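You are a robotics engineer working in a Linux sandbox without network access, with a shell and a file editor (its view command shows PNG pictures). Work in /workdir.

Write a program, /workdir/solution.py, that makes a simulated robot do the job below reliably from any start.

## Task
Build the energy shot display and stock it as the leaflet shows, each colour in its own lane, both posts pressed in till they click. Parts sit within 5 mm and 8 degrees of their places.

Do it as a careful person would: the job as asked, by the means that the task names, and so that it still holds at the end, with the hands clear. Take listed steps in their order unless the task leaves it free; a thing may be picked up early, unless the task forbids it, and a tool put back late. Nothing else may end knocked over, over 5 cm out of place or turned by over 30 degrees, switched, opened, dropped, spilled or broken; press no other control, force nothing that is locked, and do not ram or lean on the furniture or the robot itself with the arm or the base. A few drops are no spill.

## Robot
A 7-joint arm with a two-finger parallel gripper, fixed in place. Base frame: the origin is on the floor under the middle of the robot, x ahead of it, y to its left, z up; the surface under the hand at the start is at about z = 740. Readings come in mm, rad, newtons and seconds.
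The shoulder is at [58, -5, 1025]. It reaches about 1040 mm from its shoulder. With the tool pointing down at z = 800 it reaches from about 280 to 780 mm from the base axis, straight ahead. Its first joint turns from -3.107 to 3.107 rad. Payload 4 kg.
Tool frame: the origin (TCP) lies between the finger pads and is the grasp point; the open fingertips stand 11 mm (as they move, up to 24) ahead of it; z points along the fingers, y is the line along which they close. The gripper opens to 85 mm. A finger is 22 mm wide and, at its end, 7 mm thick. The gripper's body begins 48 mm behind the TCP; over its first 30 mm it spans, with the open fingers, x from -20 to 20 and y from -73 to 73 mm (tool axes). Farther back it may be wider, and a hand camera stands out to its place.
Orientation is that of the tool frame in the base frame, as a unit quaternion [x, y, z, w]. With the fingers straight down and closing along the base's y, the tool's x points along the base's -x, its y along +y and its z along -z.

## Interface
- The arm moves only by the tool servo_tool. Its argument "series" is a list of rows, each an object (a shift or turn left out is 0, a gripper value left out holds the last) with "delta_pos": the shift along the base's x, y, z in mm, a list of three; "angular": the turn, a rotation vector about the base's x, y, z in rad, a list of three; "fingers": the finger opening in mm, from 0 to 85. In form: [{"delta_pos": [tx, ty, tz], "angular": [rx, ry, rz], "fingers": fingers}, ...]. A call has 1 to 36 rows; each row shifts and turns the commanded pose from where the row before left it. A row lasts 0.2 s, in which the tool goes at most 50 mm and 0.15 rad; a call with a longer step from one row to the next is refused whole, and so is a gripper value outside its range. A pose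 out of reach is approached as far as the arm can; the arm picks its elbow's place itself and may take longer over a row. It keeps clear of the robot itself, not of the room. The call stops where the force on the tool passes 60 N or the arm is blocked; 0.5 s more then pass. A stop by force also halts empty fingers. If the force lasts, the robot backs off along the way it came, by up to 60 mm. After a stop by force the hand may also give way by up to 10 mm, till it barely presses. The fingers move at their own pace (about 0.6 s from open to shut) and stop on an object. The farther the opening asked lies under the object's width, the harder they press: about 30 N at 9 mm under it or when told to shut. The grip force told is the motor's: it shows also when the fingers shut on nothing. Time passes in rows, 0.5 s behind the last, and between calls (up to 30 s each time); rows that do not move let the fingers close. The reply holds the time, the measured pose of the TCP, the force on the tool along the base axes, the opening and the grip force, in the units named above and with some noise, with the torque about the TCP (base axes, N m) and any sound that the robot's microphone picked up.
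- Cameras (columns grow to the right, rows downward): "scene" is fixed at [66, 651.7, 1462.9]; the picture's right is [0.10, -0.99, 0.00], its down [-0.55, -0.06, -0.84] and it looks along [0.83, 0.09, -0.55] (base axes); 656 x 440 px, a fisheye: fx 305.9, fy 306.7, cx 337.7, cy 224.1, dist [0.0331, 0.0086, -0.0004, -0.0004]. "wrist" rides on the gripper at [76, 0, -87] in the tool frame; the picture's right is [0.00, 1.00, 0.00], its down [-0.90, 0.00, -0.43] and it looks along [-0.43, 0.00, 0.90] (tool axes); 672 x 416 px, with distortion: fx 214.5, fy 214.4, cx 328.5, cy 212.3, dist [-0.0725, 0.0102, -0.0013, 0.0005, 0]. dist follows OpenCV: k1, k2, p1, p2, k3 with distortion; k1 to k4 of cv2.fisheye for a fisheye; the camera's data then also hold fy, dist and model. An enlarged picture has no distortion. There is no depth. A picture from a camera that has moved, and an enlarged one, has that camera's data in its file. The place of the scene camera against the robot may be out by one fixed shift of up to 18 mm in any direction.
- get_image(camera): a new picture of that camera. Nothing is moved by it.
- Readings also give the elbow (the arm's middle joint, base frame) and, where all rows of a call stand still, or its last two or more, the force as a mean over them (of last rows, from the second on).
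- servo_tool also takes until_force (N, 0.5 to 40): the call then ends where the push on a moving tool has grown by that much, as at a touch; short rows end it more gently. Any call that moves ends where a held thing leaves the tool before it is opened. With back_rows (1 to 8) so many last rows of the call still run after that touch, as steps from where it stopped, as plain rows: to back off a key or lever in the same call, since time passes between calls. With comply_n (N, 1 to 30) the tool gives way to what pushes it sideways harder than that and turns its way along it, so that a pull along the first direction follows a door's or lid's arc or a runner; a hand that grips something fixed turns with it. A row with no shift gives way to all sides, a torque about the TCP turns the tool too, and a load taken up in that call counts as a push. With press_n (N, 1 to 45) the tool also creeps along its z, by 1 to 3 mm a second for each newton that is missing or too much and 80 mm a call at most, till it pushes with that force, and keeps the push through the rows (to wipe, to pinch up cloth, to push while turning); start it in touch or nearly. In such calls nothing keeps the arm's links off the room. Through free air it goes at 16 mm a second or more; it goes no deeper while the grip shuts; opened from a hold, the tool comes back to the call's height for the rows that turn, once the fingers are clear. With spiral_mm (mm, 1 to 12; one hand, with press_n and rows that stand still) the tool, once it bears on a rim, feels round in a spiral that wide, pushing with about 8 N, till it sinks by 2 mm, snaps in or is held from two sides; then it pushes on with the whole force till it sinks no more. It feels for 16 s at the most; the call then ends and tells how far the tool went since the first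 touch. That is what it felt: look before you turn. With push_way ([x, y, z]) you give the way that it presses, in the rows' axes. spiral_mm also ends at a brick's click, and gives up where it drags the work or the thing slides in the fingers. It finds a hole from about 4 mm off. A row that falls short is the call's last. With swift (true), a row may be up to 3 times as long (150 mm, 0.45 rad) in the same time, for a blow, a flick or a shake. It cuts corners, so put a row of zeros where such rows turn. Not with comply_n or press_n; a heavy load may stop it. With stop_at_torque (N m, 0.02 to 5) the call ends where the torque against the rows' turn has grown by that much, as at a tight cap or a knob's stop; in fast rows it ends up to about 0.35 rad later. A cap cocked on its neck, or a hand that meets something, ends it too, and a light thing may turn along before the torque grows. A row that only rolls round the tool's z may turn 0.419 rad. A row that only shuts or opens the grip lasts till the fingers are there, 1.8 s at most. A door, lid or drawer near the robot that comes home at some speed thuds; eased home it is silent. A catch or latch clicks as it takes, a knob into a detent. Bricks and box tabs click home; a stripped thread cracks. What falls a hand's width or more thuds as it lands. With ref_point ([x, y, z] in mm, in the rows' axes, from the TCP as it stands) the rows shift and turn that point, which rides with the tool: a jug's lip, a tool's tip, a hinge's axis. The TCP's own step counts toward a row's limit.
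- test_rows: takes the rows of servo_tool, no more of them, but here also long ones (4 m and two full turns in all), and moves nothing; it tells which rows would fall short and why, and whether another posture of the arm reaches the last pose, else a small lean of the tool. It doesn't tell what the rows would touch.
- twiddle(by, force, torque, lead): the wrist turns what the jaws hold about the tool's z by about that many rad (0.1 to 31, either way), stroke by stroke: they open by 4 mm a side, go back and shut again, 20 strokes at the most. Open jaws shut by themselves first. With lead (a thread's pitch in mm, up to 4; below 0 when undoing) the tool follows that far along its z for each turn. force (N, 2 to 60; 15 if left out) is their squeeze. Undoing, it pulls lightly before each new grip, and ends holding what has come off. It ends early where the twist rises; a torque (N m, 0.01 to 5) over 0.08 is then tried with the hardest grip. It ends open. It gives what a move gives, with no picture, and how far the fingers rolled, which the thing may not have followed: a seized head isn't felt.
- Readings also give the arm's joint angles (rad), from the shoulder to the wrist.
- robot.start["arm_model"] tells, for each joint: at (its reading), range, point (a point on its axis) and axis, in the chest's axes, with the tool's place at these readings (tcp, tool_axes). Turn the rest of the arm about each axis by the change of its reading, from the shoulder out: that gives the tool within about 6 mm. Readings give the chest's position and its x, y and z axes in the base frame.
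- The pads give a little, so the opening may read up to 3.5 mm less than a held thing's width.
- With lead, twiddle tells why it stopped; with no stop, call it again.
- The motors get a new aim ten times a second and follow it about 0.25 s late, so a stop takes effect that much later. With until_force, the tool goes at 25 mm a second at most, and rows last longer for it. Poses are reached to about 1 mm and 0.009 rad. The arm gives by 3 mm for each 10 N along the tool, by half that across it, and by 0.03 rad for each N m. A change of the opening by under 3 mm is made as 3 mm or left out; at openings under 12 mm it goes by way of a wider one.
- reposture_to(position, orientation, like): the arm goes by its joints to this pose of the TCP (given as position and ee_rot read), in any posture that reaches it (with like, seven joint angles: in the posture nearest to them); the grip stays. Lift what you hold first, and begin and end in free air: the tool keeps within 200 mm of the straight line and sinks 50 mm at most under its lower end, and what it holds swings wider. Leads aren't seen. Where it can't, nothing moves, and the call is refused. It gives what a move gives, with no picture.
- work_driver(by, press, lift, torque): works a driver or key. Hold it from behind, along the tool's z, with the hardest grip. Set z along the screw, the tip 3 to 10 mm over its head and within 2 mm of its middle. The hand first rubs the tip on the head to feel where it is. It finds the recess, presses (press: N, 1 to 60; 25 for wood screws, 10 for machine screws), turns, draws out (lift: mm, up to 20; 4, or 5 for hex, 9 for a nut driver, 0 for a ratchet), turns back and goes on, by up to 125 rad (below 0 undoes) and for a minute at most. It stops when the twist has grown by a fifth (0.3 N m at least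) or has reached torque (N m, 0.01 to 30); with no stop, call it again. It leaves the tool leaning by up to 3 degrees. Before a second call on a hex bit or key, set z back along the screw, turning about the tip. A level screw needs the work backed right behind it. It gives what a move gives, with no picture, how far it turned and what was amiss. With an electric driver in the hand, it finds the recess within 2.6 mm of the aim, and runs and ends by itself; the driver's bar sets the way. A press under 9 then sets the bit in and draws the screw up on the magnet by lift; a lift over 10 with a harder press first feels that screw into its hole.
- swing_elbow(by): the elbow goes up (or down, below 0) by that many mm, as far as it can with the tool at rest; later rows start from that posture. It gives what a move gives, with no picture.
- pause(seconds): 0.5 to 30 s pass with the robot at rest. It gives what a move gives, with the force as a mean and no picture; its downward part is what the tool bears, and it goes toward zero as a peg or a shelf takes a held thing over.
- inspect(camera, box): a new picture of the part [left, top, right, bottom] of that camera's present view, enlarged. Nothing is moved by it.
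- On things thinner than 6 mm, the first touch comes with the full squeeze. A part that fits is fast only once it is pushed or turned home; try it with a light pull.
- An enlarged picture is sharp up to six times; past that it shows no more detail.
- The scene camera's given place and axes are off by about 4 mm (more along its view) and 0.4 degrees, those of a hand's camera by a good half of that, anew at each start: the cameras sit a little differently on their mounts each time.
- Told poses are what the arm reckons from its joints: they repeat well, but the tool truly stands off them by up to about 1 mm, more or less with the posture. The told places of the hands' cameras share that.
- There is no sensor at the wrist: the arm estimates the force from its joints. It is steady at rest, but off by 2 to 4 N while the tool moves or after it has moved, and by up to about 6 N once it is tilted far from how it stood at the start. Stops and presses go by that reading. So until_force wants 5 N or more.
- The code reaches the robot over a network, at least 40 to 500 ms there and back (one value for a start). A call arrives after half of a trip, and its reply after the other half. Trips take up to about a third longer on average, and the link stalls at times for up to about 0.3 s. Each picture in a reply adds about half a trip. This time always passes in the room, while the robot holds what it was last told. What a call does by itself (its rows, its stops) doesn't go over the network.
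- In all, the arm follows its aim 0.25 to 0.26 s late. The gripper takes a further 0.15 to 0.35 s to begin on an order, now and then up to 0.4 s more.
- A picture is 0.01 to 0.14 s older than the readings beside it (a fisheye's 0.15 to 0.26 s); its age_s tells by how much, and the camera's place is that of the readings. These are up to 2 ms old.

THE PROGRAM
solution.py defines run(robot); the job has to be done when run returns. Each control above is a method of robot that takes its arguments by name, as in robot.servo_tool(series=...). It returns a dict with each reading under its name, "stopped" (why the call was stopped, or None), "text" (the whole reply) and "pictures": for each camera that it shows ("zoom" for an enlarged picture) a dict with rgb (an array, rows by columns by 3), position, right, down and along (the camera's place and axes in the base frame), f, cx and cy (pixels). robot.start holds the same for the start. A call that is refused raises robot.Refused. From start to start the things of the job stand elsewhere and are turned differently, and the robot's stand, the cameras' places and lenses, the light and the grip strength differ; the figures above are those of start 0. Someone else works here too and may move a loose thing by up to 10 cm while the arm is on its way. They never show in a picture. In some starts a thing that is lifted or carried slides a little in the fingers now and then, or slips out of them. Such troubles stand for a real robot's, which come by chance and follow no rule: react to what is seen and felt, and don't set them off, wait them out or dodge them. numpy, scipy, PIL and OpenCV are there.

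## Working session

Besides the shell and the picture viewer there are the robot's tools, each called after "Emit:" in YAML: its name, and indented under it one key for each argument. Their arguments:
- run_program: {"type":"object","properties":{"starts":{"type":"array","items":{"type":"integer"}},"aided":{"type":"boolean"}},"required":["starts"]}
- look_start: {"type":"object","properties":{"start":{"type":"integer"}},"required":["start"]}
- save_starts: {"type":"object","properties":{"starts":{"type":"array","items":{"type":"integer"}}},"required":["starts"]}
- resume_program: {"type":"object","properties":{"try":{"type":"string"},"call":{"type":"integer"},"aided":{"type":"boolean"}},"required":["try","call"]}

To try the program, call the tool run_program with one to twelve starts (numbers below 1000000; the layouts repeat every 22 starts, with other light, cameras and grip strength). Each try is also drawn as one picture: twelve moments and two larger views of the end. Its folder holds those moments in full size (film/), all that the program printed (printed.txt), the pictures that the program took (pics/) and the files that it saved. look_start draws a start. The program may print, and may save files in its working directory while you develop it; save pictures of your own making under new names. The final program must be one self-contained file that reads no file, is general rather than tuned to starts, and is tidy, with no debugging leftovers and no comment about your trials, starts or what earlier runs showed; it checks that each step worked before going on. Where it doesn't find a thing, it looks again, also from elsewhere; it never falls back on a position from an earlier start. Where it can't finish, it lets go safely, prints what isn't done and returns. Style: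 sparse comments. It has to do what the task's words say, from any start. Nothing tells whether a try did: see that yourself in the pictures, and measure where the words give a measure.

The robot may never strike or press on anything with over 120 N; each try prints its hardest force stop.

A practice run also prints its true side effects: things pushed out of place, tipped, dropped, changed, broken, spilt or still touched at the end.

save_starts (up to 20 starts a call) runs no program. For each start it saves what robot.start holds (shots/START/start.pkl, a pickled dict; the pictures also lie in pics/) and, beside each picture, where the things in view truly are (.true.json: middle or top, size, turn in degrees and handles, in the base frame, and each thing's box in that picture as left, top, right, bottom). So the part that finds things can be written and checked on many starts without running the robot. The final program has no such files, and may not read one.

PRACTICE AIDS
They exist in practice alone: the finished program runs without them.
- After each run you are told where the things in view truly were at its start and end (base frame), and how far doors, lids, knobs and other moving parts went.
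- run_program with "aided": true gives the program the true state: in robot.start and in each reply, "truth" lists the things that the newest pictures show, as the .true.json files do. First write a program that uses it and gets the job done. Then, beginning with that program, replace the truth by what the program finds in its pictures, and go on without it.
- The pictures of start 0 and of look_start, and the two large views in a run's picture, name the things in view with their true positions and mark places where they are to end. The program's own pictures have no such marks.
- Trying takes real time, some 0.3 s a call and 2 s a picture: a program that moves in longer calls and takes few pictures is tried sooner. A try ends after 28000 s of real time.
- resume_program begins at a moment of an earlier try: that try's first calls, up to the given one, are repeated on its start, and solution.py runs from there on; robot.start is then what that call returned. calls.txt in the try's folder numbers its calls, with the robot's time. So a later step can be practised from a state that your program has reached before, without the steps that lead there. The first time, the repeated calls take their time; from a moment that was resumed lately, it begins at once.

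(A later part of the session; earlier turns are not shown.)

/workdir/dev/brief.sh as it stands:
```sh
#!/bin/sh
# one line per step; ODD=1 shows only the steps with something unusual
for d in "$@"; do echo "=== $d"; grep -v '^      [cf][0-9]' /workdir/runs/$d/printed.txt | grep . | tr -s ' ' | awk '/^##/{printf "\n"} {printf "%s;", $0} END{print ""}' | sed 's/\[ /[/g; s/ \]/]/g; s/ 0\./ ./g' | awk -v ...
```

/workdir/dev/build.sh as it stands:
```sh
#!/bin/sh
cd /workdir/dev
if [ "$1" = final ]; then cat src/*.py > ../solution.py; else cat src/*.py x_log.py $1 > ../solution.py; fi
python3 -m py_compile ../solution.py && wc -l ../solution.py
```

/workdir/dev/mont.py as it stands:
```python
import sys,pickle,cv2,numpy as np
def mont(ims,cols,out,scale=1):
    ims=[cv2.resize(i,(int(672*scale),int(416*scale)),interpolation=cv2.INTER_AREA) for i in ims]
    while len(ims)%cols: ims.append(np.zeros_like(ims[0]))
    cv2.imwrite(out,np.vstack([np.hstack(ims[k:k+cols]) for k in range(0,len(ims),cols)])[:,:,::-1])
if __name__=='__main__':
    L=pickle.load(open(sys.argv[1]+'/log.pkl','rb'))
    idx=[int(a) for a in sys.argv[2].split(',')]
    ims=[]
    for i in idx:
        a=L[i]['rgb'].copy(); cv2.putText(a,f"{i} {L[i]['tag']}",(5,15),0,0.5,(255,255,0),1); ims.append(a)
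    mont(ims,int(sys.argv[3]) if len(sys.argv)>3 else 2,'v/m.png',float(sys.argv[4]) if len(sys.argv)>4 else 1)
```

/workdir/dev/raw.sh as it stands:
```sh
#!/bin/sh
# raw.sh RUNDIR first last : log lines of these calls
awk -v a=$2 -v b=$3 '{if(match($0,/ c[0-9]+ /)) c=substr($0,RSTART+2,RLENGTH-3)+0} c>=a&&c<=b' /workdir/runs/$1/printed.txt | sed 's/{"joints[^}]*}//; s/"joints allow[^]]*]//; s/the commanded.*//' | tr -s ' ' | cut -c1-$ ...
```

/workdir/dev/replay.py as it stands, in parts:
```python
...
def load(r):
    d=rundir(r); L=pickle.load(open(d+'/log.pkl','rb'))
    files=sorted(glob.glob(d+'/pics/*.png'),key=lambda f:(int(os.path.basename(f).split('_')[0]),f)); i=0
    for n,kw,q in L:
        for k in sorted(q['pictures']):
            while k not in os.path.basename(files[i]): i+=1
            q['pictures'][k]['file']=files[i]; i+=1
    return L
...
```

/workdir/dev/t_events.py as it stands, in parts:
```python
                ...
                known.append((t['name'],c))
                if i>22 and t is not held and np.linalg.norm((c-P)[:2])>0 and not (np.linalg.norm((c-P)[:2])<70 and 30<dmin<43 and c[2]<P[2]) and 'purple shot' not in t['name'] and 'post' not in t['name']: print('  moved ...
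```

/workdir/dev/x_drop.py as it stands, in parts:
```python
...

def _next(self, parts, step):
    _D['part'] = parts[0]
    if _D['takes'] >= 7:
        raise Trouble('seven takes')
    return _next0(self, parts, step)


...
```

Emit:
run_program:
  starts: [3,9,10,13]
  aided: true

```text
start 3: the program ran to its end; ended at 75 s after 32 calls; force stops 0; side effects: none; picture: runs/017_start3/film.png
truly, at the start (base frame, mm): display foot middle [426.0, 320.0, 745.0], turned -43.0 degrees; lane divider middle [85.0, 644.0, 764.0], turned 51.0 degrees; lane divider middle [124.0, 612.0, 764.0], turned 51.0 degrees; lane divider middle [163.0, 581.0, 764.0], turned 51.0 degrees; lane divider middle [201.0, 549.0, 764.0], turned 51.0 degrees; yellow panel middle [216.0, 685.0, 777.0], turned -39.0 degrees; header sign middle [256.0, 217.0, 756.0], turned 118.0 degrees; orange price tag middle [52.0, 484.0, 761.0], turned -39.0 degrees; orange shot bottle middle [497.0, -4.0, 778.0], turned -10.0 degrees; orange shot bottle middle [766.0, 260.0, 778.0], turned -104.0 degrees; orange shot bottle middle [648.0, 411.0, 778.0], turned 96.0 degrees; green price tag middle [142.0, 456.0, 761.0], turned -39.0 degrees; green shot bottle middle [551.0, -122.0, 778.0], turned -72.0 degrees; green shot bottle middle [632.0, 246.0, 778.0], turned -133.0 degrees; green shot bottle middle [759.0, 149.0, 778.0], turned -104.0 degrees; purple price tag middle [6.0, 567.0, 761.0], turned -39.0 degrees
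truly, at the end (base frame, mm): display foot middle [426.0, 320.0, 745.0], turned -43.0 degrees; lane divider middle [85.0, 644.0, 764.0], turned 51.0 degrees; lane divider middle [124.0, 612.0, 764.0], turned 51.0 degrees; lane divider middle [163.0, 581.0, 764.0], turned 51.0 degrees; lane divider middle [201.0, 549.0, 764.0], turned 51.0 degrees; yellow panel middle [216.0, 685.0, 777.0], turned -39.0 degrees; header sign middle [256.0, 217.0, 756.0], turned 118.0 degrees; orange price tag middle [52.0, 484.0, 761.0], turned -39.0 degrees; orange shot bottle middle [497.0, -4.0, 778.0], turned -10.0 degrees; orange shot bottle middle [766.0, 260.0, 778.0], turned -104.0 degrees; orange shot bottle middle [648.0, 411.0, 778.0], turned 96.0 degrees; green price tag middle [142.0, 456.0, 761.0], turned -39.0 degrees; green shot bottle middle [551.0, -122.0, 778.0], turned -72.0 degrees; green shot bottle middle [632.0, 246.0, 778.0], turned -133.0 degrees; green shot bottle middle [759.0, 149.0, 778.0], turned -104.0 degrees; purple price tag middle [6.0, 567.0, 761.0], turned -39.0 degrees
                                                                                                                                                                                                                                                                                                                                                                                                                                                                                                                                                                                                                                                                                                                                                                                                                                                                                                                                                                                                                                                                                                                                                                                                                                                                                                                                        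                                                                                                                                                                                                                                                                                                                                                                                                                                                                                                                                                                                                                                                                                                                                                                                                                                                                                                                                                                                                                                                                                                                                                                                                                                                          .

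start 9: the program ran to its end; ended at 67 s after 32 calls; force stops 0; side effects: none; picture: runs/017_start9/film.png
truly, at the start (base frame, mm): display foot middle [395.0, 395.0, 753.0], turned -51.0 degrees; lane divider middle [162.0, 723.0, 772.0], turned 32.0 degrees; lane divider middle [188.0, 681.0, 772.0], turned 32.0 degrees; lane divider middle [214.0, 638.0, 772.0], turned 32.0 degrees; lane divider middle [241.0, 595.0, 772.0], turned 32.0 degrees; yellow panel middle [299.0, 720.0, 785.0], turned -58.0 degrees; header sign middle [342.0, 200.0, 764.0], turned 129.0 degrees; orange price tag middle [78.0, 583.0, 769.0], turned -58.0 degrees; orange shot bottle middle [559.0, 130.0, 786.0], turned -105.0 degrees; orange shot bottle middle [583.0, 44.0, 786.0], turned -111.0 degrees; orange shot bottle middle [614.0, 227.0, 786.0], turned -34.0 degrees; green price tag middle [154.0, 527.0, 769.0], turned -58.0 degrees; green shot bottle middle [743.0, 271.0, 786.0], turned 179.0 degrees; green shot bottle middle [552.0, -61.0, 786.0], turned 41.0 degrees; green shot bottle middle [502.0, 520.0, 786.0], turned -39.0 degrees; purple price tag middle [61.0, 677.0, 769.0], turned -58.0 degrees
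truly, at the end (base frame, mm): display foot middle [395.0, 395.0, 753.0], turned -51.0 degrees; lane divider middle [162.0, 723.0, 772.0], turned 32.0 degrees; lane divider middle [188.0, 681.0, 772.0], turned 32.0 degrees; lane divider middle [214.0, 638.0, 772.0], turned 32.0 degrees; lane divider middle [241.0, 595.0, 772.0], turned 32.0 degrees; yellow panel middle [299.0, 720.0, 785.0], turned -58.0 degrees; header sign middle [342.0, 200.0, 764.0], turned 129.0 degrees; orange price tag middle [78.0, 583.0, 769.0], turned -58.0 degrees; orange shot bottle middle [559.0, 130.0, 786.0], turned -105.0 degrees; orange shot bottle middle [583.0, 44.0, 786.0], turned -111.0 degrees; orange shot bottle middle [614.0, 227.0, 786.0], turned -34.0 degrees; green price tag middle [154.0, 527.0, 769.0], turned -58.0 degrees; green shot bottle middle [743.0, 271.0, 786.0], turned 179.0 degrees; green shot bottle middle [552.0, -61.0, 786.0], turned 41.0 degrees; green shot bottle middle [502.0, 520.0, 786.0], turned -39.0 degrees; purple price tag middle [61.0, 677.0, 769.0], turned -58.0 degrees
                                                                                                                                                                                                                                                                                                                                                                                                                                                                                                                                                                                                                                                                                                                                                                                                                                                                                                                                                                                                                                                                                                                                                                                                                                                                                                                                        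                                                                                                                                                                                                                                                                                                                                                                                                                                                                                                                                                                                                                                                                                                                                                                                                                                                                                                                                                                                                                                                                                                                                                                                                                                                          .

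start 10: the program ran to its end; ended at 66 s after 31 calls; force stops 0; side effects: none; picture: runs/017_start10/film.png
truly, at the start (base frame, mm): display foot middle [406.0, 397.0, 747.0], turned -44.0 degrees; lane divider middle [158.0, 694.0, 766.0], turned 30.0 degrees; lane divider middle [183.0, 651.0, 766.0], turned 30.0 degrees; lane divider middle [209.0, 608.0, 766.0], turned 30.0 degrees; lane divider middle [234.0, 565.0, 766.0], turned 30.0 degrees; yellow panel middle [295.0, 688.0, 779.0], turned -60.0 degrees; header sign middle [284.0, 219.0, 758.0], turned -49.0 degrees; orange price tag middle [71.0, 556.0, 763.0], turned -60.0 degrees; orange shot bottle middle [814.0, 331.0, 780.0], turned -159.0 degrees; orange shot bottle middle [598.0, -16.0, 780.0], turned -141.0 degrees; orange shot bottle middle [714.0, 210.0, 780.0], turned 157.0 degrees; green price tag middle [146.0, 498.0, 763.0], turned -60.0 degrees; green shot bottle middle [521.0, 222.0, 780.0], turned -165.0 degrees; green shot bottle middle [432.0, 82.0, 780.0], turned 164.0 degrees; green shot bottle middle [712.0, -61.0, 780.0], turned 150.0 degrees; purple price tag middle [57.0, 650.0, 763.0], turned -60.0 degrees
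truly, at the end (base frame, mm): display foot middle [406.0, 397.0, 747.0], turned -44.0 degrees; lane divider middle [158.0, 694.0, 766.0], turned 30.0 degrees; lane divider middle [183.0, 651.0, 766.0], turned 30.0 degrees; lane divider middle [209.0, 608.0, 766.0], turned 30.0 degrees; lane divider middle [234.0, 565.0, 766.0], turned 30.0 degrees; yellow panel middle [295.0, 688.0, 779.0], turned -60.0 degrees; header sign middle [284.0, 219.0, 758.0], turned -49.0 degrees; orange price tag middle [71.0, 556.0, 763.0], turned -60.0 degrees; orange shot bottle middle [814.0, 331.0, 780.0], turned -159.0 degrees; orange shot bottle middle [598.0, -16.0, 780.0], turned -141.0 degrees; orange shot bottle middle [714.0, 210.0, 780.0], turned 157.0 degrees; green price tag middle [146.0, 498.0, 763.0], turned -60.0 degrees; green shot bottle middle [521.0, 222.0, 780.0], turned -165.0 degrees; green shot bottle middle [432.0, 82.0, 780.0], turned 164.0 degrees; green shot bottle middle [712.0, -61.0, 780.0], turned 150.0 degrees; purple price tag middle [57.0, 650.0, 763.0], turned -60.0 degrees
                                                                                                                                                                                                                                                                                                                                                                                                                                                                                                                                                                                                                                                                                                                                                                                                                                                                                                                                                                                                                                                                                                                                                                                                                                                                                                                                      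                                                                                                                                                                                                                                                                                                                                                                                                                                                                                                                                                                                                                                                                                                                                                                                                                                                                                                                                                                                                                                                                                                                                                                                                                                                            .

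start 13: the program ran to its end; ended at 70 s after 32 calls; force stops 0; side effects: none; picture: runs/017_start13/film.png
truly, at the start (base frame, mm): display foot middle [513.0, 131.0, 761.0], turned 172.0 degrees; lane divider middle [480.0, 567.0, 780.0], turned -9.0 degrees; lane divider middle [472.0, 518.0, 780.0], turned -9.0 degrees; lane divider middle [464.0, 469.0, 780.0], turned -9.0 degrees; lane divider middle [456.0, 419.0, 780.0], turned -9.0 degrees; yellow panel middle [581.0, 475.0, 793.0], turned -99.0 degrees; header sign middle [301.0, 139.0, 772.0], turned -91.0 degrees; orange price tag middle [325.0, 517.0, 777.0], turned -99.0 degrees; orange shot bottle middle [383.0, -170.0, 794.0], turned -135.0 degrees; orange shot bottle middle [563.0, -391.0, 794.0], turned 8.0 degrees; orange shot bottle middle [654.0, -127.0, 794.0], turned -38.0 degrees; green price tag middle [345.0, 424.0, 777.0], turned -99.0 degrees; green shot bottle middle [522.0, -205.0, 794.0], turned 171.0 degrees; green shot bottle middle [538.0, -61.0, 794.0], turned 96.0 degrees; green shot bottle middle [741.0, -341.0, 794.0], turned 18.0 degrees; purple price tag middle [373.0, 598.0, 777.0], turned -99.0 degrees
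truly, at the end (base frame, mm): display foot middle [513.0, 131.0, 761.0], turned 172.0 degrees; lane divider middle [480.0, 567.0, 780.0], turned -9.0 degrees; lane divider middle [472.0, 518.0, 780.0], turned -9.0 degrees; lane divider middle [464.0, 469.0, 780.0], turned -9.0 degrees; lane divider middle [456.0, 419.0, 780.0], turned -9.0 degrees; yellow panel middle [581.0, 475.0, 793.0], turned -99.0 degrees; header sign middle [301.0, 139.0, 772.0], turned -91.0 degrees; orange price tag middle [325.0, 517.0, 777.0], turned -99.0 degrees; orange shot bottle middle [383.0, -170.0, 794.0], turned -135.0 degrees; orange shot bottle middle [563.0, -391.0, 794.0], turned 8.0 degrees; orange shot bottle middle [654.0, -127.0, 794.0], turned -38.0 degrees; green price tag middle [345.0, 424.0, 777.0], turned -99.0 degrees; green shot bottle middle [522.0, -205.0, 794.0], turned 171.0 degrees; green shot bottle middle [538.0, -61.0, 794.0], turned 96.0 degrees; green shot bottle middle [741.0, -341.0, 794.0], turned 18.0 degrees; purple price tag middle [373.0, 598.0, 777.0], turned -99.0 degrees
                                                                                                                                                                                                                                                                                                                                                                                                                                                                                                                                                                                                                                                                                                                                                                                                                                                                                                                                                                                                                                                                                                                                                                                                                                                                                                                                    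                                                                                                                                                                                                                                                                                                                                                                                                                                                                                                                                                                                                                                                                                                                                                                                                                                                                                                                                                                                                                                                                                                                                                                                                                                                              .
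```

```bash
cd /workdir && grep -v '^      [cf][0-9]' runs/017_start3/printed.txt | head -30 | cut -c1-160
```

```text
## c33 yellow panel
Traceback (most recent call last):
  File "solution.py", line 1654, in run
    _run(_Rec(robot))
    ~~~~^^^^^^^^^^^^^
  File "solution.py", line 1556, in run
    job.work()
    ~~~~~~~~^^
  File "solution.py", line 1543, in work
    self.fill(self.steps[0])
    ~~~~~~~~~^^^^^^^^^^^^^^^
  File "solution.py", line 1677, in _fill
    _fill0(self, step)
    ~~~~~~^^^^^^^^^^^^
  File "solution.py", line 1613, in new
    r = old(self, *a, **k)
  File "solution.py", line 1511, in fill
    part, plan, to_seat = self.next_move(parts, step, RESTS if taken else reversed(RESTS))
                          ~~~~~~~~~~~~~~^^^^^^^^^^^^^^^^^^^^^^^^^^^^^^^^^^^^^^^^^^^^^^^^^^
TypeError: _next() takes 3 positional arguments but 4 were given
Traceback (most recent call last):
  File "solution.py", line 1654, in run
    _run(_Rec(robot))
    ~~~~^^^^^^^^^^^^^
  File "solution.py", line 1556, in run
    job.work()
    ~~~~~~~~^^
  File "solution.py", line 1543, in work
    self.fill(self.steps[0])
    ~~~~~~~~~^^^^^^^^^^^^^^^
```

```bash
cd /workdir/dev && sed -i 's/def _next(self, parts, step):/def _next(self, parts, step, ways):/; s/_next0(self, parts, step)/_next0(self, parts, step, ways)/' x_drop.py && ./build.sh x_drop.py && sed -i 's/30<dmin<43/30<dmin<55/' t_events.py; python3 -m pyflakes ../solution.py 2>&1 | head
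```

```text
1732 ../solution.py
python3.13: No module named pyflakes
```

Emit:
run_program:
  starts: [3,9,13]
  aided: true

```text
start 3: the program ran to its end; ended at 2809 s after 1145 calls; force stops 0; side effects: none; picture: runs/018_start3/film.png
truly, at the start (base frame, mm): display foot middle [426.0, 320.0, 745.0], turned -43.0 degrees; lane divider middle [85.0, 644.0, 764.0], turned 51.0 degrees; lane divider middle [124.0, 612.0, 764.0], turned 51.0 degrees; lane divider middle [163.0, 581.0, 764.0], turned 51.0 degrees; lane divider middle [201.0, 549.0, 764.0], turned 51.0 degrees; yellow panel middle [216.0, 685.0, 777.0], turned -39.0 degrees; header sign middle [256.0, 217.0, 756.0], turned 118.0 degrees; orange price tag middle [52.0, 484.0, 761.0], turned -39.0 degrees; orange shot bottle middle [497.0, -4.0, 778.0], turned -10.0 degrees; orange shot bottle middle [766.0, 260.0, 778.0], turned -104.0 degrees; orange shot bottle middle [648.0, 411.0, 778.0], turned 96.0 degrees; green price tag middle [142.0, 456.0, 761.0], turned -39.0 degrees; green shot bottle middle [551.0, -122.0, 778.0], turned -72.0 degrees; green shot bottle middle [632.0, 246.0, 778.0], turned -133.0 degrees; green shot bottle middle [759.0, 149.0, 778.0], turned -104.0 degrees; purple price tag middle [6.0, 567.0, 761.0], turned -39.0 degrees
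truly, at the end (base frame, mm): display foot middle [426.0, 320.0, 745.0], turned -43.0 degrees; lane divider middle [336.0, 399.0, 765.0], turned 47.0 degrees; lane divider middle [394.0, 344.0, 765.0], turned 47.0 degrees; lane divider middle [454.0, 290.0, 765.0], turned 47.0 degrees; lane divider middle [513.0, 236.0, 765.0], turned 47.0 degrees; yellow panel middle [552.0, 494.0, 733.0], turned 107.0 degrees; header sign middle [546.0, -59.0, 756.0], turned -7.0 degrees; orange price tag middle [306.0, 309.0, 762.0], turned 137.0 degrees; orange shot bottle middle [482.0, 262.0, 784.0], turned -53.0 degrees; orange shot bottle middle [334.0, 338.0, 784.0], turned -41.0 degrees; orange shot bottle middle [397.0, 406.0, 784.0], turned 144.0 degrees; green price tag middle [365.0, 253.0, 762.0], turned 137.0 degrees; green shot bottle middle [333.0, 141.0, 747.0], turned 38.0 degrees; green shot bottle middle [455.0, 352.0, 784.0], turned -105.0 degrees; green shot bottle middle [393.0, 284.0, 784.0], turned -27.0 degrees; purple price tag middle [425.0, 200.0, 762.0], turned 138.0 degrees
                                                                                                                                                                                                                                                                                                                                                                                                                                                                                                                                                                                                                                                                                                                                                                                                                                                                                                                                                                                                                                                                                                                                                                                                                                                                                                                                       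                                                                                                                                                                                                                                                                                                                                                                                                                                                                                                                                                                                                                                                                                                                                                                                                                                                                                                                                                                                                                                                                                                                                                                                                                                                           .

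start 9: the program ran to its end; ended at 1702 s after 728 calls; force stops 0; side effects: ds sign on the floor; picture: runs/018_start9/film.png
truly, at the start (base frame, mm): display foot middle [395.0, 395.0, 753.0], turned -51.0 degrees; lane divider middle [162.0, 723.0, 772.0], turned 32.0 degrees; lane divider middle [188.0, 681.0, 772.0], turned 32.0 degrees; lane divider middle [214.0, 638.0, 772.0], turned 32.0 degrees; lane divider middle [241.0, 595.0, 772.0], turned 32.0 degrees; yellow panel middle [299.0, 720.0, 785.0], turned -58.0 degrees; header sign middle [342.0, 200.0, 764.0], turned 129.0 degrees; orange price tag middle [78.0, 583.0, 769.0], turned -58.0 degrees; orange shot bottle middle [559.0, 130.0, 786.0], turned -105.0 degrees; orange shot bottle middle [583.0, 44.0, 786.0], turned -111.0 degrees; orange shot bottle middle [614.0, 227.0, 786.0], turned -34.0 degrees; green price tag middle [154.0, 527.0, 769.0], turned -58.0 degrees; green shot bottle middle [743.0, 271.0, 786.0], turned 179.0 degrees; green shot bottle middle [552.0, -61.0, 786.0], turned 41.0 degrees; green shot bottle middle [502.0, 520.0, 786.0], turned -39.0 degrees; purple price tag middle [61.0, 677.0, 769.0], turned -58.0 degrees
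truly, at the end (base frame, mm): display foot middle [395.0, 395.0, 753.0], turned -51.0 degrees; lane divider middle [467.0, 299.0, 773.0], turned 39.0 degrees; lane divider middle [417.0, 362.0, 773.0], turned 39.0 degrees; lane divider middle [367.0, 424.0, 773.0], turned 39.0 degrees; lane divider middle [317.0, 486.0, 773.0], turned 39.0 degrees; yellow panel middle [455.0, 443.0, 786.0], turned 129.0 degrees; header sign middle [502.0, -314.0, 10.0], turned 37.0 degrees; orange price tag middle [275.0, 401.0, 770.0], turned 129.0 degrees; orange shot bottle middle [341.0, 455.0, 792.0], turned 84.0 degrees; orange shot bottle middle [378.0, 484.0, 792.0], turned -118.0 degrees; orange shot bottle middle [306.0, 426.0, 792.0], turned 20.0 degrees; green price tag middle [325.0, 339.0, 770.0], turned -51.0 degrees; green shot bottle middle [356.0, 364.0, 792.0], turned -82.0 degrees; green shot bottle middle [515.0, 113.0, 756.0], turned 14.0 degrees; green shot bottle middle [428.0, 422.0, 792.0], turned -160.0 degrees; purple price tag middle [374.0, 276.0, 770.0], turned 129.0 degrees
                                                                                                                                                                                                                                                                                                                                                                                                                                                                                                                                                                                                                                                                                                                                                                                                                                                                                                                                                                                                                                                                                                                                                                                                                                                                                                                                        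                                                                                                                                                                                                                                                                                                                                                                                                                                                                                                                                                                                                                                                                                                                                                                                                                                                                                                                                                                                                                                                                                                                                                                                                                                                          .

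start 13: the program ran to its end; ended at 1978 s after 828 calls; force stops 0; side effects: none; picture: runs/018_start13/film.png
truly, at the start (base frame, mm): display foot middle [513.0, 131.0, 761.0], turned 172.0 degrees; lane divider middle [480.0, 567.0, 780.0], turned -9.0 degrees; lane divider middle [472.0, 518.0, 780.0], turned -9.0 degrees; lane divider middle [464.0, 469.0, 780.0], turned -9.0 degrees; lane divider middle [456.0, 419.0, 780.0], turned -9.0 degrees; yellow panel middle [581.0, 475.0, 793.0], turned -99.0 degrees; header sign middle [301.0, 139.0, 772.0], turned -91.0 degrees; orange price tag middle [325.0, 517.0, 777.0], turned -99.0 degrees; orange shot bottle middle [383.0, -170.0, 794.0], turned -135.0 degrees; orange shot bottle middle [563.0, -391.0, 794.0], turned 8.0 degrees; orange shot bottle middle [654.0, -127.0, 794.0], turned -38.0 degrees; green price tag middle [345.0, 424.0, 777.0], turned -99.0 degrees; green shot bottle middle [522.0, -205.0, 794.0], turned 171.0 degrees; green shot bottle middle [538.0, -61.0, 794.0], turned 96.0 degrees; green shot bottle middle [741.0, -341.0, 794.0], turned 18.0 degrees; purple price tag middle [373.0, 598.0, 777.0], turned -99.0 degrees
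truly, at the end (base frame, mm): display foot middle [513.0, 131.0, 761.0], turned 172.0 degrees; lane divider middle [395.0, 152.0, 781.0], turned 82.0 degrees; lane divider middle [473.0, 141.0, 781.0], turned 82.0 degrees; lane divider middle [553.0, 129.0, 781.0], turned 82.0 degrees; lane divider middle [633.0, 119.0, 781.0], turned 82.0 degrees; yellow panel middle [584.0, 475.0, 793.0], turned -99.0 degrees; header sign middle [693.0, -88.0, 772.0], turned -8.0 degrees; orange price tag middle [604.0, 210.0, 778.0], turned -8.0 degrees; orange shot bottle middle [593.0, 124.0, 800.0], turned -112.0 degrees; orange shot bottle middle [599.0, 170.0, 800.0], turned 61.0 degrees; orange shot bottle middle [586.0, 78.0, 800.0], turned 14.0 degrees; green price tag middle [525.0, 221.0, 778.0], turned -8.0 degrees; green shot bottle middle [507.0, 90.0, 800.0], turned -168.0 degrees; green shot bottle middle [514.0, 135.0, 800.0], turned 148.0 degrees; green shot bottle middle [520.0, 181.0, 800.0], turned -20.0 degrees; purple price tag middle [446.0, 231.0, 778.0], turned -8.0 degrees
                                                                                                                                                                                                                                                                                                                                                                                                                                                                                                                                                                                                                                                                                                                                                                                                                                                                                                                                                                                                                                                                                                                                                                                                                                                                                                                                            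                                                                                                                                                                                                                                                                                                                                                                                                                                                                                                                                                                                                                                                                                                                                                                                                                                                                                                                                                                                                                                                                                                                                                                                                                                                      .
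```

```bash
cd /workdir && cat > dev/drops.sh <<'E'
#!/bin/sh
# compact story of the steps with trouble
ODD=1 W=5000 /workdir/dev/brief.sh "$@" | grep -E '===|looking|Not done|Trace' | sed -E 's/; looking again//g; s/(yellow|white|orange|green|purple|grey|red|black|wood) (panel|divider|bottle|tag|post|header|foot|rack)(: |; | )/\2 /g; s/ (fo|ra|st) \.[5-9][0-9]( d[0-9.]+)?;//g; s/it slipped out of the fingers/SLIP/g; s/REVIEW/RV/g; s/SETDOWN/SET/g; s/FALLEN/F/g; s/(F[0-9]+ [a-z]+ [0-9./]+) [0-9./]+ [0-9./]+/\1/g; s/([0-9])\. /\1 /g; s/it isn.t where it was/GONE/g' | cut -c1-${W:-700}
E
chmod +x dev/drops.sh; dev/drops.sh 018_start3 018_start9 018_start13
```

```text
=== 018_start3
## c33 panel pa .94; DROP c39;panel SLIP; RV c41 panel pa .31 d1.6; F0 panel .81/0.92; at [216 685 777.] [-0 . 1.]; pa .93; touch -0.3; pa .91; down [-2.5 -0.6 3.4]; touch .1; pa .94; down [-0.3 .6 2.8]; touch -0.2; pa .60; down [-0.8 -0.5 2.9]; touch -0.0; pa .60; down [-3 .8 3.2]; touch -0.3; pa .54; down [-3.3 .2 2.9]; touch -0.2; pa .56; down [-2.1 -1.2 2.6]; touch -0.2; pa .59; down [4.1 1.8 .8]; touch -0.3; pa .66; down [-0.6 1 2.3]; touch .1; pa .86; down [-3.7 -2.2 2.9]; touch -0.2; pa .92; down [1.2 -0.7 3.1]; touch -0.1; pa .96; down [0.9 .7 2.5]; touch -0.1; pa .73; down [-3.8 -0.5 3.3];panel it doesn't go in; SET c155 [0 . 1 730.3]; pa .66; RV c161 panel pa .08; F1 panel .91/0.85
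## c355 bottle bo .70; DROP c363;bottle SLIP; RV c365 bottle bo .13 d1.7; F4 bottle .75/0.88; bo .80; bo .82; bo .79 d1.2; bo .13; F5 bottle .65/0.86; at [333 141 748.] [-0 1 .]; GAVE UP looking no grip gets at it;
## c411 bottle bo .84;bottle the hand met something; SET c422 [0 . 1 730.3]; DROP c424; GAVE UP looking SLIP;
## c440 bottle bo .74; DROP c448;bottle SLIP; RV c450 bottle bo .14 d2.1; F6 bottle .85/0.93; at [608 199 748.] [-0 1 -0.]; bo .89; SET c476 [0 . 1 730.3]; bo .91 d2.7; bo .29 d3.6;bottle GONE; RV c486 bottle bo .34 d3.7; F7 bottle .65/0.85; at [630 445 780.] [-0 .17 .99]; bo .91; bo .76; down [-1 .1 -21.4];
## c519 bottle bo .69 d5.4; DROP c527;bottle SLIP; RV c529 bottle bo .08 d1.4; F8 bottle .73/0.89; at [644 381 748.] [0 1 -0.]; bo .82; SET c554 [0 -1 . 747.3]; bo .65 d1.9; bo .84 d1.5; SET c567 [0 . 1 730.3]; bo .79 d2.1; bo .89 d4.7; bo .91; down [0.6 -0.1 -21.8];
## c658 tag ta .96; DROP c666;tag SLIP; RV c668 tag he .88; ta .13 d2.8; F9 tag .44/0.49; at [157 455 776.] [0 -0.21 .98]; ta .58; ta .28; down [0.6 -0.2 -0.3]; touch .7; ta .42; down [0.2 .1 -0.1]; touch -0.3; ta .45; down [1 -0.7 -0.3]; touch .1; ta .33; down [0.1 1 -0.]; touch .3; ta .40; down [-0.9 -0.1 .3]; touch -0.1; ta .43; down [-0.1 -1.1 .1]; touch -0.1; ta .28; down [1.2 1.7 -0.]; touch .1; ta .38; down [-1.2 1.1 -0.1]; touch .0; ta .37; down [-1 -1.7 -0.1]; touch -0.1; ta .34; down [1.9 -1.8 .1]; touch .1; ta .29; down [2.7 -0.4 -0.1]; touch -0.1; ta .38 d1.2; down [-2.3 -0.3 -0.2];tag it doesn't go in; SET c799 [0 . 1 730.3]; ta .98 d9.0; RV c805 tag ta .70 d1.7; at [609 161 755
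## c861 post po .81; DROP c869;post SLIP; RV c871 post po .22 d2.0; F10 post .47/0.60; po .18 d2.1; F11 post .41/0.55; po .16 d1.9; F12 post .45/0.54; GAVE UP looking the hand met something; RV c937 foot at [426 321 744.] [0 . 1.];
## c946 header he .97; DROP c955;header SLIP; RV c957 header he .13 d5.9; F13 header .64/0.49; at [251 178 762.] [0.19 -0.04 .98]; he .95;header there is nothing to be felt beside its seat; SET c988 [0 . 1 730.3]; he .98 d2.3; RV c994 header he .95; at [166 322 755.] [0 . 1.]; he .98;header there is nothing to be felt beside its seat; SET c1016 [0 . 1 730.3]; he .99 d1.5; RV c1022 header he .94; at [547 -59 755.] [0 . 1.]; he .99;header there is nothing to be felt beside its seat; SET c1045 [0 . 1 730.3]; he .99 d1.9; RV c1051 header he .96; at [546 -59 755.] [0 . 1.]; he .99;header there is nothing to be felt beside its seat; SET c1073 [0 . 1 730.3]; he .98 d2.2; RV c1079 header he .94; at 
=== 018_start9
## c33 panel pa .96; DROP c39;panel SLIP; RV c41 panel pa .26 d1.3; F0 panel .72/0.84; at [299 720 785.] [0 . 1.]; pa .96; touch .2; pa .96; down [-0.7 -0.3 -21.7];
## c169 bottle bo .79; DROP c177;bottle SLIP; RV c179 bottle bo .71 d4.5; bo .17 d1.4; F1 bottle .82/0.94; at [489 253 756.] [0 1 -0.]; bo .88; SET c204 [0 -1 . 755.8]; bo .81 d4.1; bo .85 d4.8; SET c217 [0 -1 . 755.8]; bo .94 d5.6; bo .82 d2.6; SET c230 [0 -1 . 755.8]; bo .93 d5.0; bo .87 d2.3; SET c243 [0 -1 . 755.8]; bo .99 d5.7; bo .86 d2.9; SET c256 [0 -1 . 755.8]; bo .99 d5.5; bo .88 d2.6; SET c269 [0 -1 . 755.8]; bo .98 d5.5; GAVE UP looking seven takes;
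## c275 bottle bo .82 d4.9; DROP c283;bottle SLIP; RV c285 bottle bo .09; F2 bottle .61/0.77; at [450 318 814.] [0 . 1.]; bo .83; bo .79; down [0.3 .2 -21.3];
## c333 bottle bo .82; DROP c341;bottle SLIP; RV c343 bottle bo .08 d1.4; F3 bottle .37/0.47; bo .84; bo .12 d2.0; F4 bottle .37/0.36; he .72; bo .13 d1.6; F5 bottle .22/0.23; bo .07; F6 bottle .26/0.31; bo .13 d2.9; F7 bottle .70/0.94; at [500 613 757.] [0 1 -0.]; bo .94; SET c404 [0 . 1 738.8]; bo .86 d4.8; bo .77; bo .47; down [0 .1 -22.1];
## c427 bottle bo .85; DROP c435;bottle SLIP; RV c437 bottle bo .91; bo .12 d2.3; at [568 184 786.] [0 . 1.]; bo .80; bo .56; down [0.2 .3 -21.7];
## c522 tag ta .94; DROP c531;tag SLIP; RV c533 tag ta .14 d2.6; F8 tag .66/0.73; at [185 536 763.] [-0 1 -0.]; ta .90 d2.0; SET c559 [0 . 1 738.8]; ta .86 d3.7; ta .90 d1.5; ta .97; down [-0.5 .6 -21.8];
## c614 post po .84; DROP c622;post SLIP; RV c624 post po .25; F9 post .51/0.64; po .34 d3.1; F10 post .43/0.51; GAVE UP looking the hand met something; RV c662 foot at [395 394 753.] [0 . 1.];
## c671 header he .99; DROP c679;header SLIP; RV c681 header he .07 d1.7; F11 header .24/0.07; he .12; F12 header .24/0.14; he .07 d2.5; F13 header .22/0.08; he .16; F14 header .21/0.18; he .13 d3.3; F15 header .25/0.25; GAVE UP looking five spots searched;The display is built and stocked.;cpu 198 clock 1702.1; .;
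=== 018_start13
## c33 panel pa .98; DROP c39;panel SLIP; RV c41 panel pa .33 d2.6; F0 panel .50/0.49; pa .33 d3.0; F1 panel .44/0.42; pa .34 d2.1; F2 panel .42/0.41; pa .30 d3.5; F3 panel .27/0.31; pa .29 d4.0; F4 panel .32/0.23; GAVE UP looking five spots searched;
## c268 bottle bo .87; DROP c276;bottle SLIP; RV c278 bottle bo .76; bo .08; F5 bottle .69/0.80; at [494 -181 764.] [-0 1 -0.]; bo .93; SET c303 [0 . 1 747.1]; bo .96 d2.8; bo .84 d3.4; bo .58; down [-0.1 .3 -21.7];
## c324 bottle bo .83; DROP c332;bottle SLIP; RV c334 bottle bo .14 d2.4; at [429 100 794.] [0 . 1.]; bo .74 d3.3; fo .36; bo .55 d1.8; down [0.7 -0.3 -5.4]; touch 5.0; bo .67 d6.1; down [0.2 .4 -22.5];
## c426 tag ta .96; DROP c434;tag SLIP; RV c436 tag ta .20 d3.7; F6 tag .82/0.83; at [389 414 770.] [-0 1 -0.]; ta .95 d1.6; SET c462 [0 . 1 747.1]; ta .84 d3.3; ta .91; ta .86; down [-0.1 .6 -22.];
## c518 post po .79; DROP c526;post SLIP; RV c528 post po .25; F7 post .44/0.51; po .18 d2.3; F8 post .48/0.61; po .26; F9 post .33/0.45; po .28 d2.7; F10 post .47/0.63; po .33 d4.4; F11 post .45/0.51; GAVE UP looking the hand met something; RV c631 foot at [513 131 761.] [0 . 1.];
## c641 header he .98; DROP c649;header SLIP; RV c651 header he .09 d1.9; F12 header .71/0.68; at [371 -29 772.] [0.09 .98 -0.15]; he .99; SET c677 [-1 . . 881.1]; he .99; he 1.00;header there is nothing to be felt beside its seat; SET c698 [0 . 1 747.1]; he .99; RV c705 header he .93; at [694 -89 772.] [0 . 1.]; he .99;header there is nothing to be felt beside its seat; SET c727 [0 . 1 747.1]; he .98 d3.7; RV c733 header he .87; at [693 -89 772.] [0 . 1.]; he .96;header there is nothing to be felt beside its seat; SET c755 [0 . 1 747.1]; he .99 d3.6; RV c761 header he .86; at [694 -89 772.] [0 . 1.]; he .92;header there is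 nothing to be felt beside its seat; SET c783 [0 . 1 747.1]; he .98 d
```

```bash
cd /workdir && W=150 dev/raw.sh 018_start3 52 82 | grep -v '^$' | tail -48; cat dev/replay.py
```

```text
 c53 153s servo 1 [220.5, 665.4, 940.1] F [-0.4, -0.8, -1.2] g 85.1 0.1 
 c54 158s servo 20 [209.0, 653.5, 940.2] F [0.5, 0.3, 1.1] g 85.1 0.0 
 c56 159s servo 1 [209.0, 653.5, 940.1] F [0.5, 0.4, 1.0] g 85.1 0.1 
 c57 164s servo 20 [202.4, 669.8, 940.2] F [0.8, -0.8, -0.8] g 85.1 0.1 
 f40 c58 yellow panel n 971 sup 0.90 [-0.11 -0.29 0.77] [-0.02 0.01 0.18] sd [0.08 0.08 0.21]
 f41 c58 yellow panel n 963 sup 0.58 [-0.08 -0.32 -4.95] [0.44 0.47 0.26] sd [0.1 0.09 0.3 ]
 at [216. 685. 777.] [-0. 0. 1.]
 c59 166s servo 1 [202.4, 669.8, 940.2] F [0.7, -0.8, -0.7] g 85.1 0.0 
 c60 169s servo 7 [241.9, 663.8, 862.7] F [1.4, 1.5, 0.1] g 23.7 0.1 
 f42 c61 yellow panel n 502 sup 0.93 [ 0.6 -0.23 0. ] [ 0. 0. -0.05] sd [0.79 0.65 0. ]
 pa 0.93
 c62 171s servo 3 [241.6, 664.3, 850.3] F [1.2, -0.4, -1.3] g 23.7 0.1 
 c63 174s servo 11 {'until_force': 10} [238.2, 667.4, 807.8] F [0.5, -0.6, 0.9] g 23.7 0.0 
 c64 176s servo 3 [238.2, 667.5, 808.1] F [0.5, -0.7, 1.0] g 4.8 27.6 
 c65 178s servo 5 [237.6, 667.4, 838.2] F [0.1, -0.4, -1.8] g 4.8 26.7 
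 c66 180s servo 3 [237.5, 667.0, 848.5] F [0.7, 0.1, -2.4] g 4.8 27.3 
 c67 185s servo 22 [387.7, 238.7, 917.9] F [-0.1, 0.7, -1.3] g 4.8 27.3 
 f43 c68 black foot n 1303 sup 0.79 [ 0.26 -0.01 0. ] [ 0. 0. -0.02] sd [0.16 0.19 0. ]
 c69 190s servo 15 {'until_force': 12} [388.8, 238.8, 856.0] F [0.8, 1.1, 0.0] g 4.8 27.2 
 c70 191s servo 2 [393.3, 243.3, 855.8] F [0.2, -1.1, -0.2] g 4.8 27.7 
 c71 195s servo 23 {'until_force': 15} [393.3, 243.4, 831.0] F [0.8, -1.1, 1.0] g 4.8 27.8 stopped in row 17: FORCE 
 c72 197s servo 2 [391.9, 242.5, 836.7] F [0.0, 0.0, -1.7] g 4.8 27.7 
 c73 199s servo 5 [388.2, 238.0, 844.8] F [1.7, 0.7, -2.4] g 4.8 27.3 
 touch -0.3
 f44 c74 black foot n 795 sup 0.79 [-0.34 -0.07 0. ] [0. 0. 0.04] sd [0.15 0.12 0. ]
 fo 0.79
 f45 c74 yellow panel n 239 sup 0.91 [-0.62 -0.17 0. ] [0. 0.28 0. ] sd [0.77 0.08 0. ]
 pa 0.91
 c75 202s servo 26 {'until_force': 8} [389.0, 237.8, 833.2] F [1.4, 0.1, 1.8] g 4.8 28.0 stopped in row 9: FORCE 
 down [-2.5 -0.6 3.4]
 c76 204s servo 5 [388.4, 237.8, 861.3] F [0.3, 0.5, -1.5] g 4.8 27.5 
 c77 205s servo 2 [392.5, 244.0, 860.6] F [0.6, -1.8, -0.7] g 4.8 27.7 
 c78 210s servo 26 {'until_force': 15} [392.3, 244.0, 830.8] F [1.4, 0.6, 1.3] g 4.8 27.2 stopped in row 20: FORCE 
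 c79 212s servo 2 [392.7, 241.3, 836.5] F [-0.2, -0.4, -0.9] g 4.8 27.0 
 c80 213s servo 4 [388.4, 237.2, 844.8] F [1.3, 0.7, -2.0] g 4.8 27.7 
 touch 0.1
 f46 c81 black foot n 799 sup 0.77 [ 0.22 -0. 0. ] [0. 0. 0.] sd [0.15 0.12 0. ]
 fo 0.77
 f47 c81 yellow panel n 241 sup 0.94 [ 0.24 -0.02 0. ] [0. 0.15 0. ] sd [0.76 0.08 0. ]
 pa 0.94
 c82 217s servo 27 {'until_force': 8} [390.9, 237.1, 832.7] F [0.9, -0.4, -0.6] g 4.8 27.4 stopped in row 10: FORCE 
 down [-0.3 0.6 2.8]
"""python3 replay.py RUN [fits to draw, e.g. 12,13 or 12+13] [cols] [scale]; caches fits in /tmp"""
import sys,os,glob,pickle,io,contextlib,cv2,numpy as np,types
from mont import mont
def rundir(r): return glob.glob('/workdir/runs/'+r.replace(':','_start'))[0]
def load(r):
    d=rundir(r); L=pickle.load(open(d+'/log.pkl','rb'))
    files=sorted(glob.glob(d+'/pics/*.png'),key=lambda f:(int(os.path.basename(f).split('_')[0]),f)); i=0
    for n,kw,q in L:
        for k in sorted(q['pictures']):
            while k not in os.path.basename(files[i]): i+=1
            q['pictures'][k]['file']=files[i]; i+=1
    return L
def withrgb(q): return dict(q,pictures={k:dict(p,rgb=cv2.imread(p['file'])[:,:,::-1].copy()) for k,p in q['pictures'].items()})
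class Done(BaseException): pass
class Robot:
    class Refused(Exception): pass
    def __init__(s,L): s.L=L; s.i=0; s.start=withrgb(L[0][2])
    def __getattr__(s,name):
        def call(**kw):
            s.i+=1
            if s.i>=len(s.L) or s.L[s.i][0]!=name: raise Done('diverged at %d %s'%(s.i,name))
            return withrgb(s.L[s.i][2])
        return call
def cases(r):
    """every small Fit of the run as plain data"""
    f=rundir(r)+'/cases.pkl'
    if os.path.exists(f): return pickle.load(open(f,'rb'))
    G={'__name__':'sol'}; exec(compile(open(rundir(r)+'/solution.py').read(),'sol','exec'),G); out=[]
    vi=G['View'].__init__
    def vinit(self,picture,*a,**k): vi(self,picture,*a,**k); self.pic={k:v for k,v in picture.items() if k!='rgb'}
    G['View'].__init__=vinit
    def fit(self,views,thing,others,*a,**k):
        c=dict(views=[(v.pic,v.gap) for v in views],mount=(views[0].mount.told,views[0].mount.error,views[0].mount.cast),thing=(thing.kind,thing.colour,thing.pose),others=[(t.kind,t.colour,t.pose) for t in others if t is not thing],a=a,k=k,held=type(thing.holder).__name__=='Arm',call=R.i)
        G['_fit_init'](self,views,thing,others,*a,**k); c['pose']=self.pose; c['support']=self.support
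        if len(views)<=3: out.append(c)
    G['Fit'].__init__=fit; R=Robot(load(r))
    with contextlib.redirect_stdout(io.StringIO()):
        try: G['_run'](R)
        except (Done,Exception) as e: sys.stderr.write(repr(e)+'\n')
    pickle.dump(out,open(f,'wb')); return out
def unpack(c):
    import lib
    m=lib.Mount(c['mount'][0]); m.error,m.cast=c['mount'][1:]
    V=[lib.View(dict(p,rgb=cv2.imread(p['file'])[:,:,::-1].copy()),m,g) for p,g in c['views']]
    return V,lib.Thing(*c['thing']),[lib.Thing(*t) for t in c['others']]
if __name__=='__main__':
    import lib
    a=sys.argv; ims=[]
    for grp in a[2].split(','):
        im=None
        if grp[0]=="c":
            L=load(a[1]); j=int(grp[1:])
            while not L[j][2]["pictures"]: j+=1
            grp="c%d"%j
            q=load(a[1])[int(grp[1:])][2]; im=np.uint8(255*(list(withrgb(q)['pictures'].values())[0]['rgb']/255)**0.75)
        else:
          for i in grp.split('+'):
            c=cases(a[1])[int(i)]; f=lib.Fit(*unpack(c),*c['a'],**c['k']); im=lib.overlay(f,0,im)
            print(i,c['thing'][:2],f.count,round(f.support,2),f.change[:3],np.degrees(f.change[3:]))
        cv2.putText(im,grp,(5,15),0,0.5,(255,255,0),1); ims.append(im)
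    mont(ims,int(a[3]) if len(a)>3 else 2,'/workdir/v/m.png',float(a[4]) if len(a)>4 else 1)
```

```bash
cd /workdir/dev && python3 replay.py 018:3 c68,c74,c81,c88 2 0.9; python3 - <<'E'
import replay,numpy as np
L=replay.load('018:3')
for c in (68,74,81,88,95):
    print(c,[(t['name'][:8],t['centre'],t['yaw'],t['tilt']) for t in L[c][2]['truth'] if t['name'] in('yellow panel','display foot','header sign')])
print(L[75][2]['text'][:300])
for c in (75,82): print(np.round([r.get('delta_pos',[0,0,0]) for r in L[c][1]['series']][:12],1).tolist())
E
```

```text
68 [('display ', [426.0, 320.0, 745.0], -43.0, 0), ('yellow p', [367.0, 258.0, 886.0], -42.0, 0), ('header s', [256.0, 217.0, 756.0], 118.0, 0)]
74 [('display ', [426.0, 320.0, 745.0], -43.0, 0), ('yellow p', [368.0, 257.0, 813.0], -43.0, 0), ('header s', [256.0, 217.0, 756.0], 118.0, 0)]
81 [('display ', [426.0, 320.0, 745.0], -43.0, 0), ('yellow p', [368.0, 256.0, 813.0], -42.0, 0), ('header s', [256.0, 217.0, 756.0], 118.0, 0)]
88 [('display ', [426.0, 320.0, 745.0], -43.0, 0), ('yellow p', [368.0, 256.0, 814.0], -42.0, 1), ('header s', [256.0, 217.0, 756.0], 118.0, 0)]
95 [('display ', [426.0, 320.0, 745.0], -43.0, 0), ('yellow p', [369.0, 257.0, 813.0], -43.0, 1), ('header s', [256.0, 217.0, 756.0], 118.0, 0)]
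clock: 202.0
position: [389.0, 237.8, 833.2]
ee_rot: [0.93, -0.362, -0.064, -0.026]
force: [1.4, 0.1, 1.8]
moment: [-0.08, 0.06, 0.04]
finger_gap: 4.8
finger_force: 28.0
joint angles: [0.878, 0.581, 0.51, 1.93, -0.555, 0.827, -0.77]
elbow: [214.0, 175.9, 1374.9]
joints allow a turn about the tool's 
[[0.4, 0.0, -1.9], [0.1, -0.1, -2.0], [0.1, -0.1, -2.0], [0.1, -0.1, -2.0], [0.0, -0.0, -2.0], [0.0, 0.0, -2.0], [0.0, 0.0, -2.0], [1.3, -1.1, -1.0], [1.3, -1.2, -1.0], [0.3, -0.3, -1.7], [-0.1, 0.1, -2.0], [-0.3, 0.2, -1.9]]
[[0.2, 0.4, -1.8], [0.1, -0.1, -1.9], [0.1, -0.1, -1.9], [0.1, -0.1, -1.9], [0.1, -0.1, -1.9], [0.0, 0.0, -1.9], [0.0, 0.0, -1.9], [0.7, -0.7, -1.3], [1.2, -1.1, -0.9], [0.9, -0.9, -1.2], [-0.1, 0.1, -1.9], [-0.1, 0.1, -1.9]]
```

View /workdir/v/m.png

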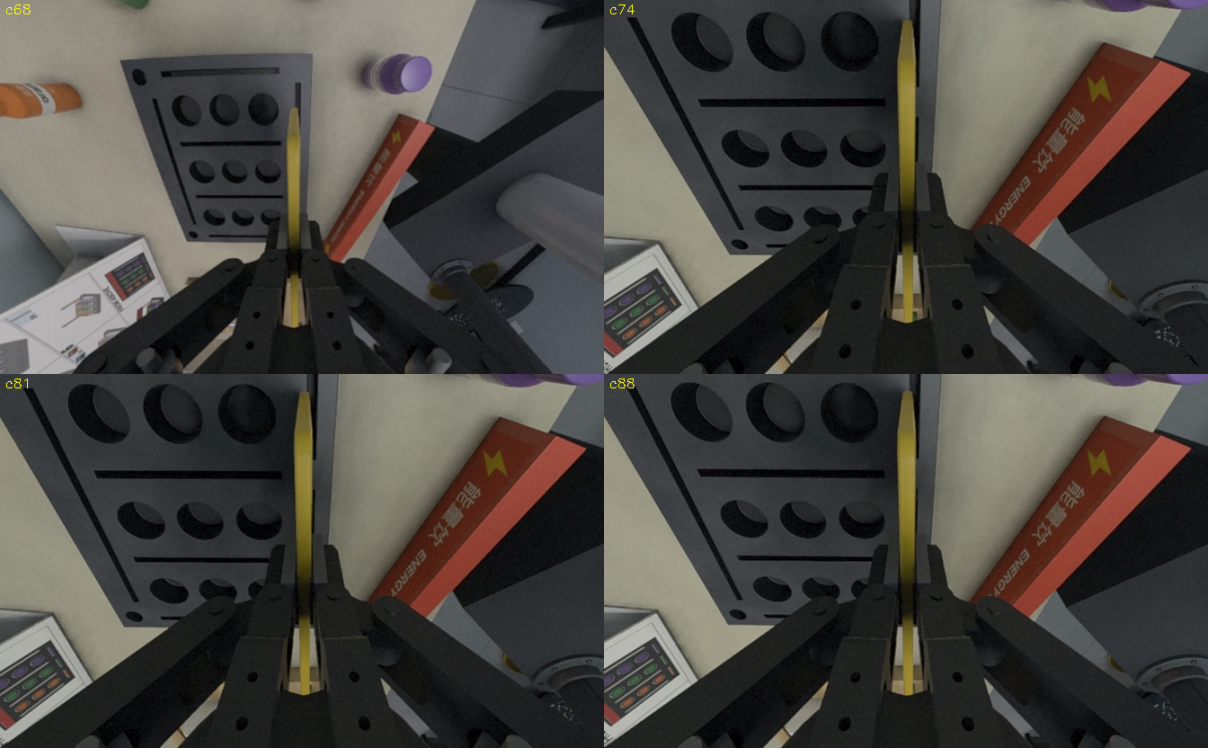

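```bash
cd /workdir && grep 'black foot' runs/018_start3/printed.txt | head -19 | awk '{print $1,$2,$6,$8}' | tr '\n' ';'; cat dev/t_stock.py
```

```text
f0 c1 1608 0.47;f1 c1 1608 0.44;f2 c1 1608 0.45;f3 c1 1608 0.41;f4 c1 1237 0.47;f5 c1 1238 0.51;f6 c1 1608 0.10;f7 c1 1608 0.15;f8 c1 1608 0.98;f9 c4 1580 0.38;f10 c4 1578 0.38;f11 c4 1510 0.32;f12 c4 1494 0.33;f13 c4 1572 0.32;f14 c4 1570 0.31;f15 c4 1549 0.09;f16 c4 1571 0.11;f17 c4 1580 0.79;f43 c68 1303 0.79;import os; os.environ['OMP_NUM_THREADS']=os.environ['OPENBLAS_NUM_THREADS']='1'
from lib import *
import io,contextlib,multiprocessing as mp
cv2.setNumThreads(1)
def one(s):
    foot,W,C,T=csurvey(s); t=time.time()
    b=Bench(None)
    d=pickle.load(open(f'/workdir/shots/{s-22}/start.pkl','rb'))
    TT=frame(d['position'],Rotation.from_quat(d['ee_rot']).as_rotvec())
    q=b.spot_foot(View(d['pictures']['wrist'],Mount(inv(TT)@told_pose(d['pictures']['wrist'])),85),500); e=norm(b.foot.pose[:3,3]-foot.pose[:3,3]); t1=time.time()-t
    b.foot=foot; b.table=foot.pose[2,3]; o=io.StringIO()
    with contextlib.redirect_stdout(o):
        try: b.take_stock(W)
        except Trouble as x: print(x)
    print(s,round(q,2),round(e),''.join(c[0] for c in b.lanes),len(b.things),' '.join(o.getvalue().replace('np.float64','').replace('(','').replace(')','').replace(',','').replace('0.','.').split()),round(time.time()-t),flush=True)
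    return s,[(t.kind,t.colour,t.pose) for t in b.things]
pickle.dump(dict(mp.Pool(2).map(one,range(22,42),1)),open('things.pkl','wb'))
```

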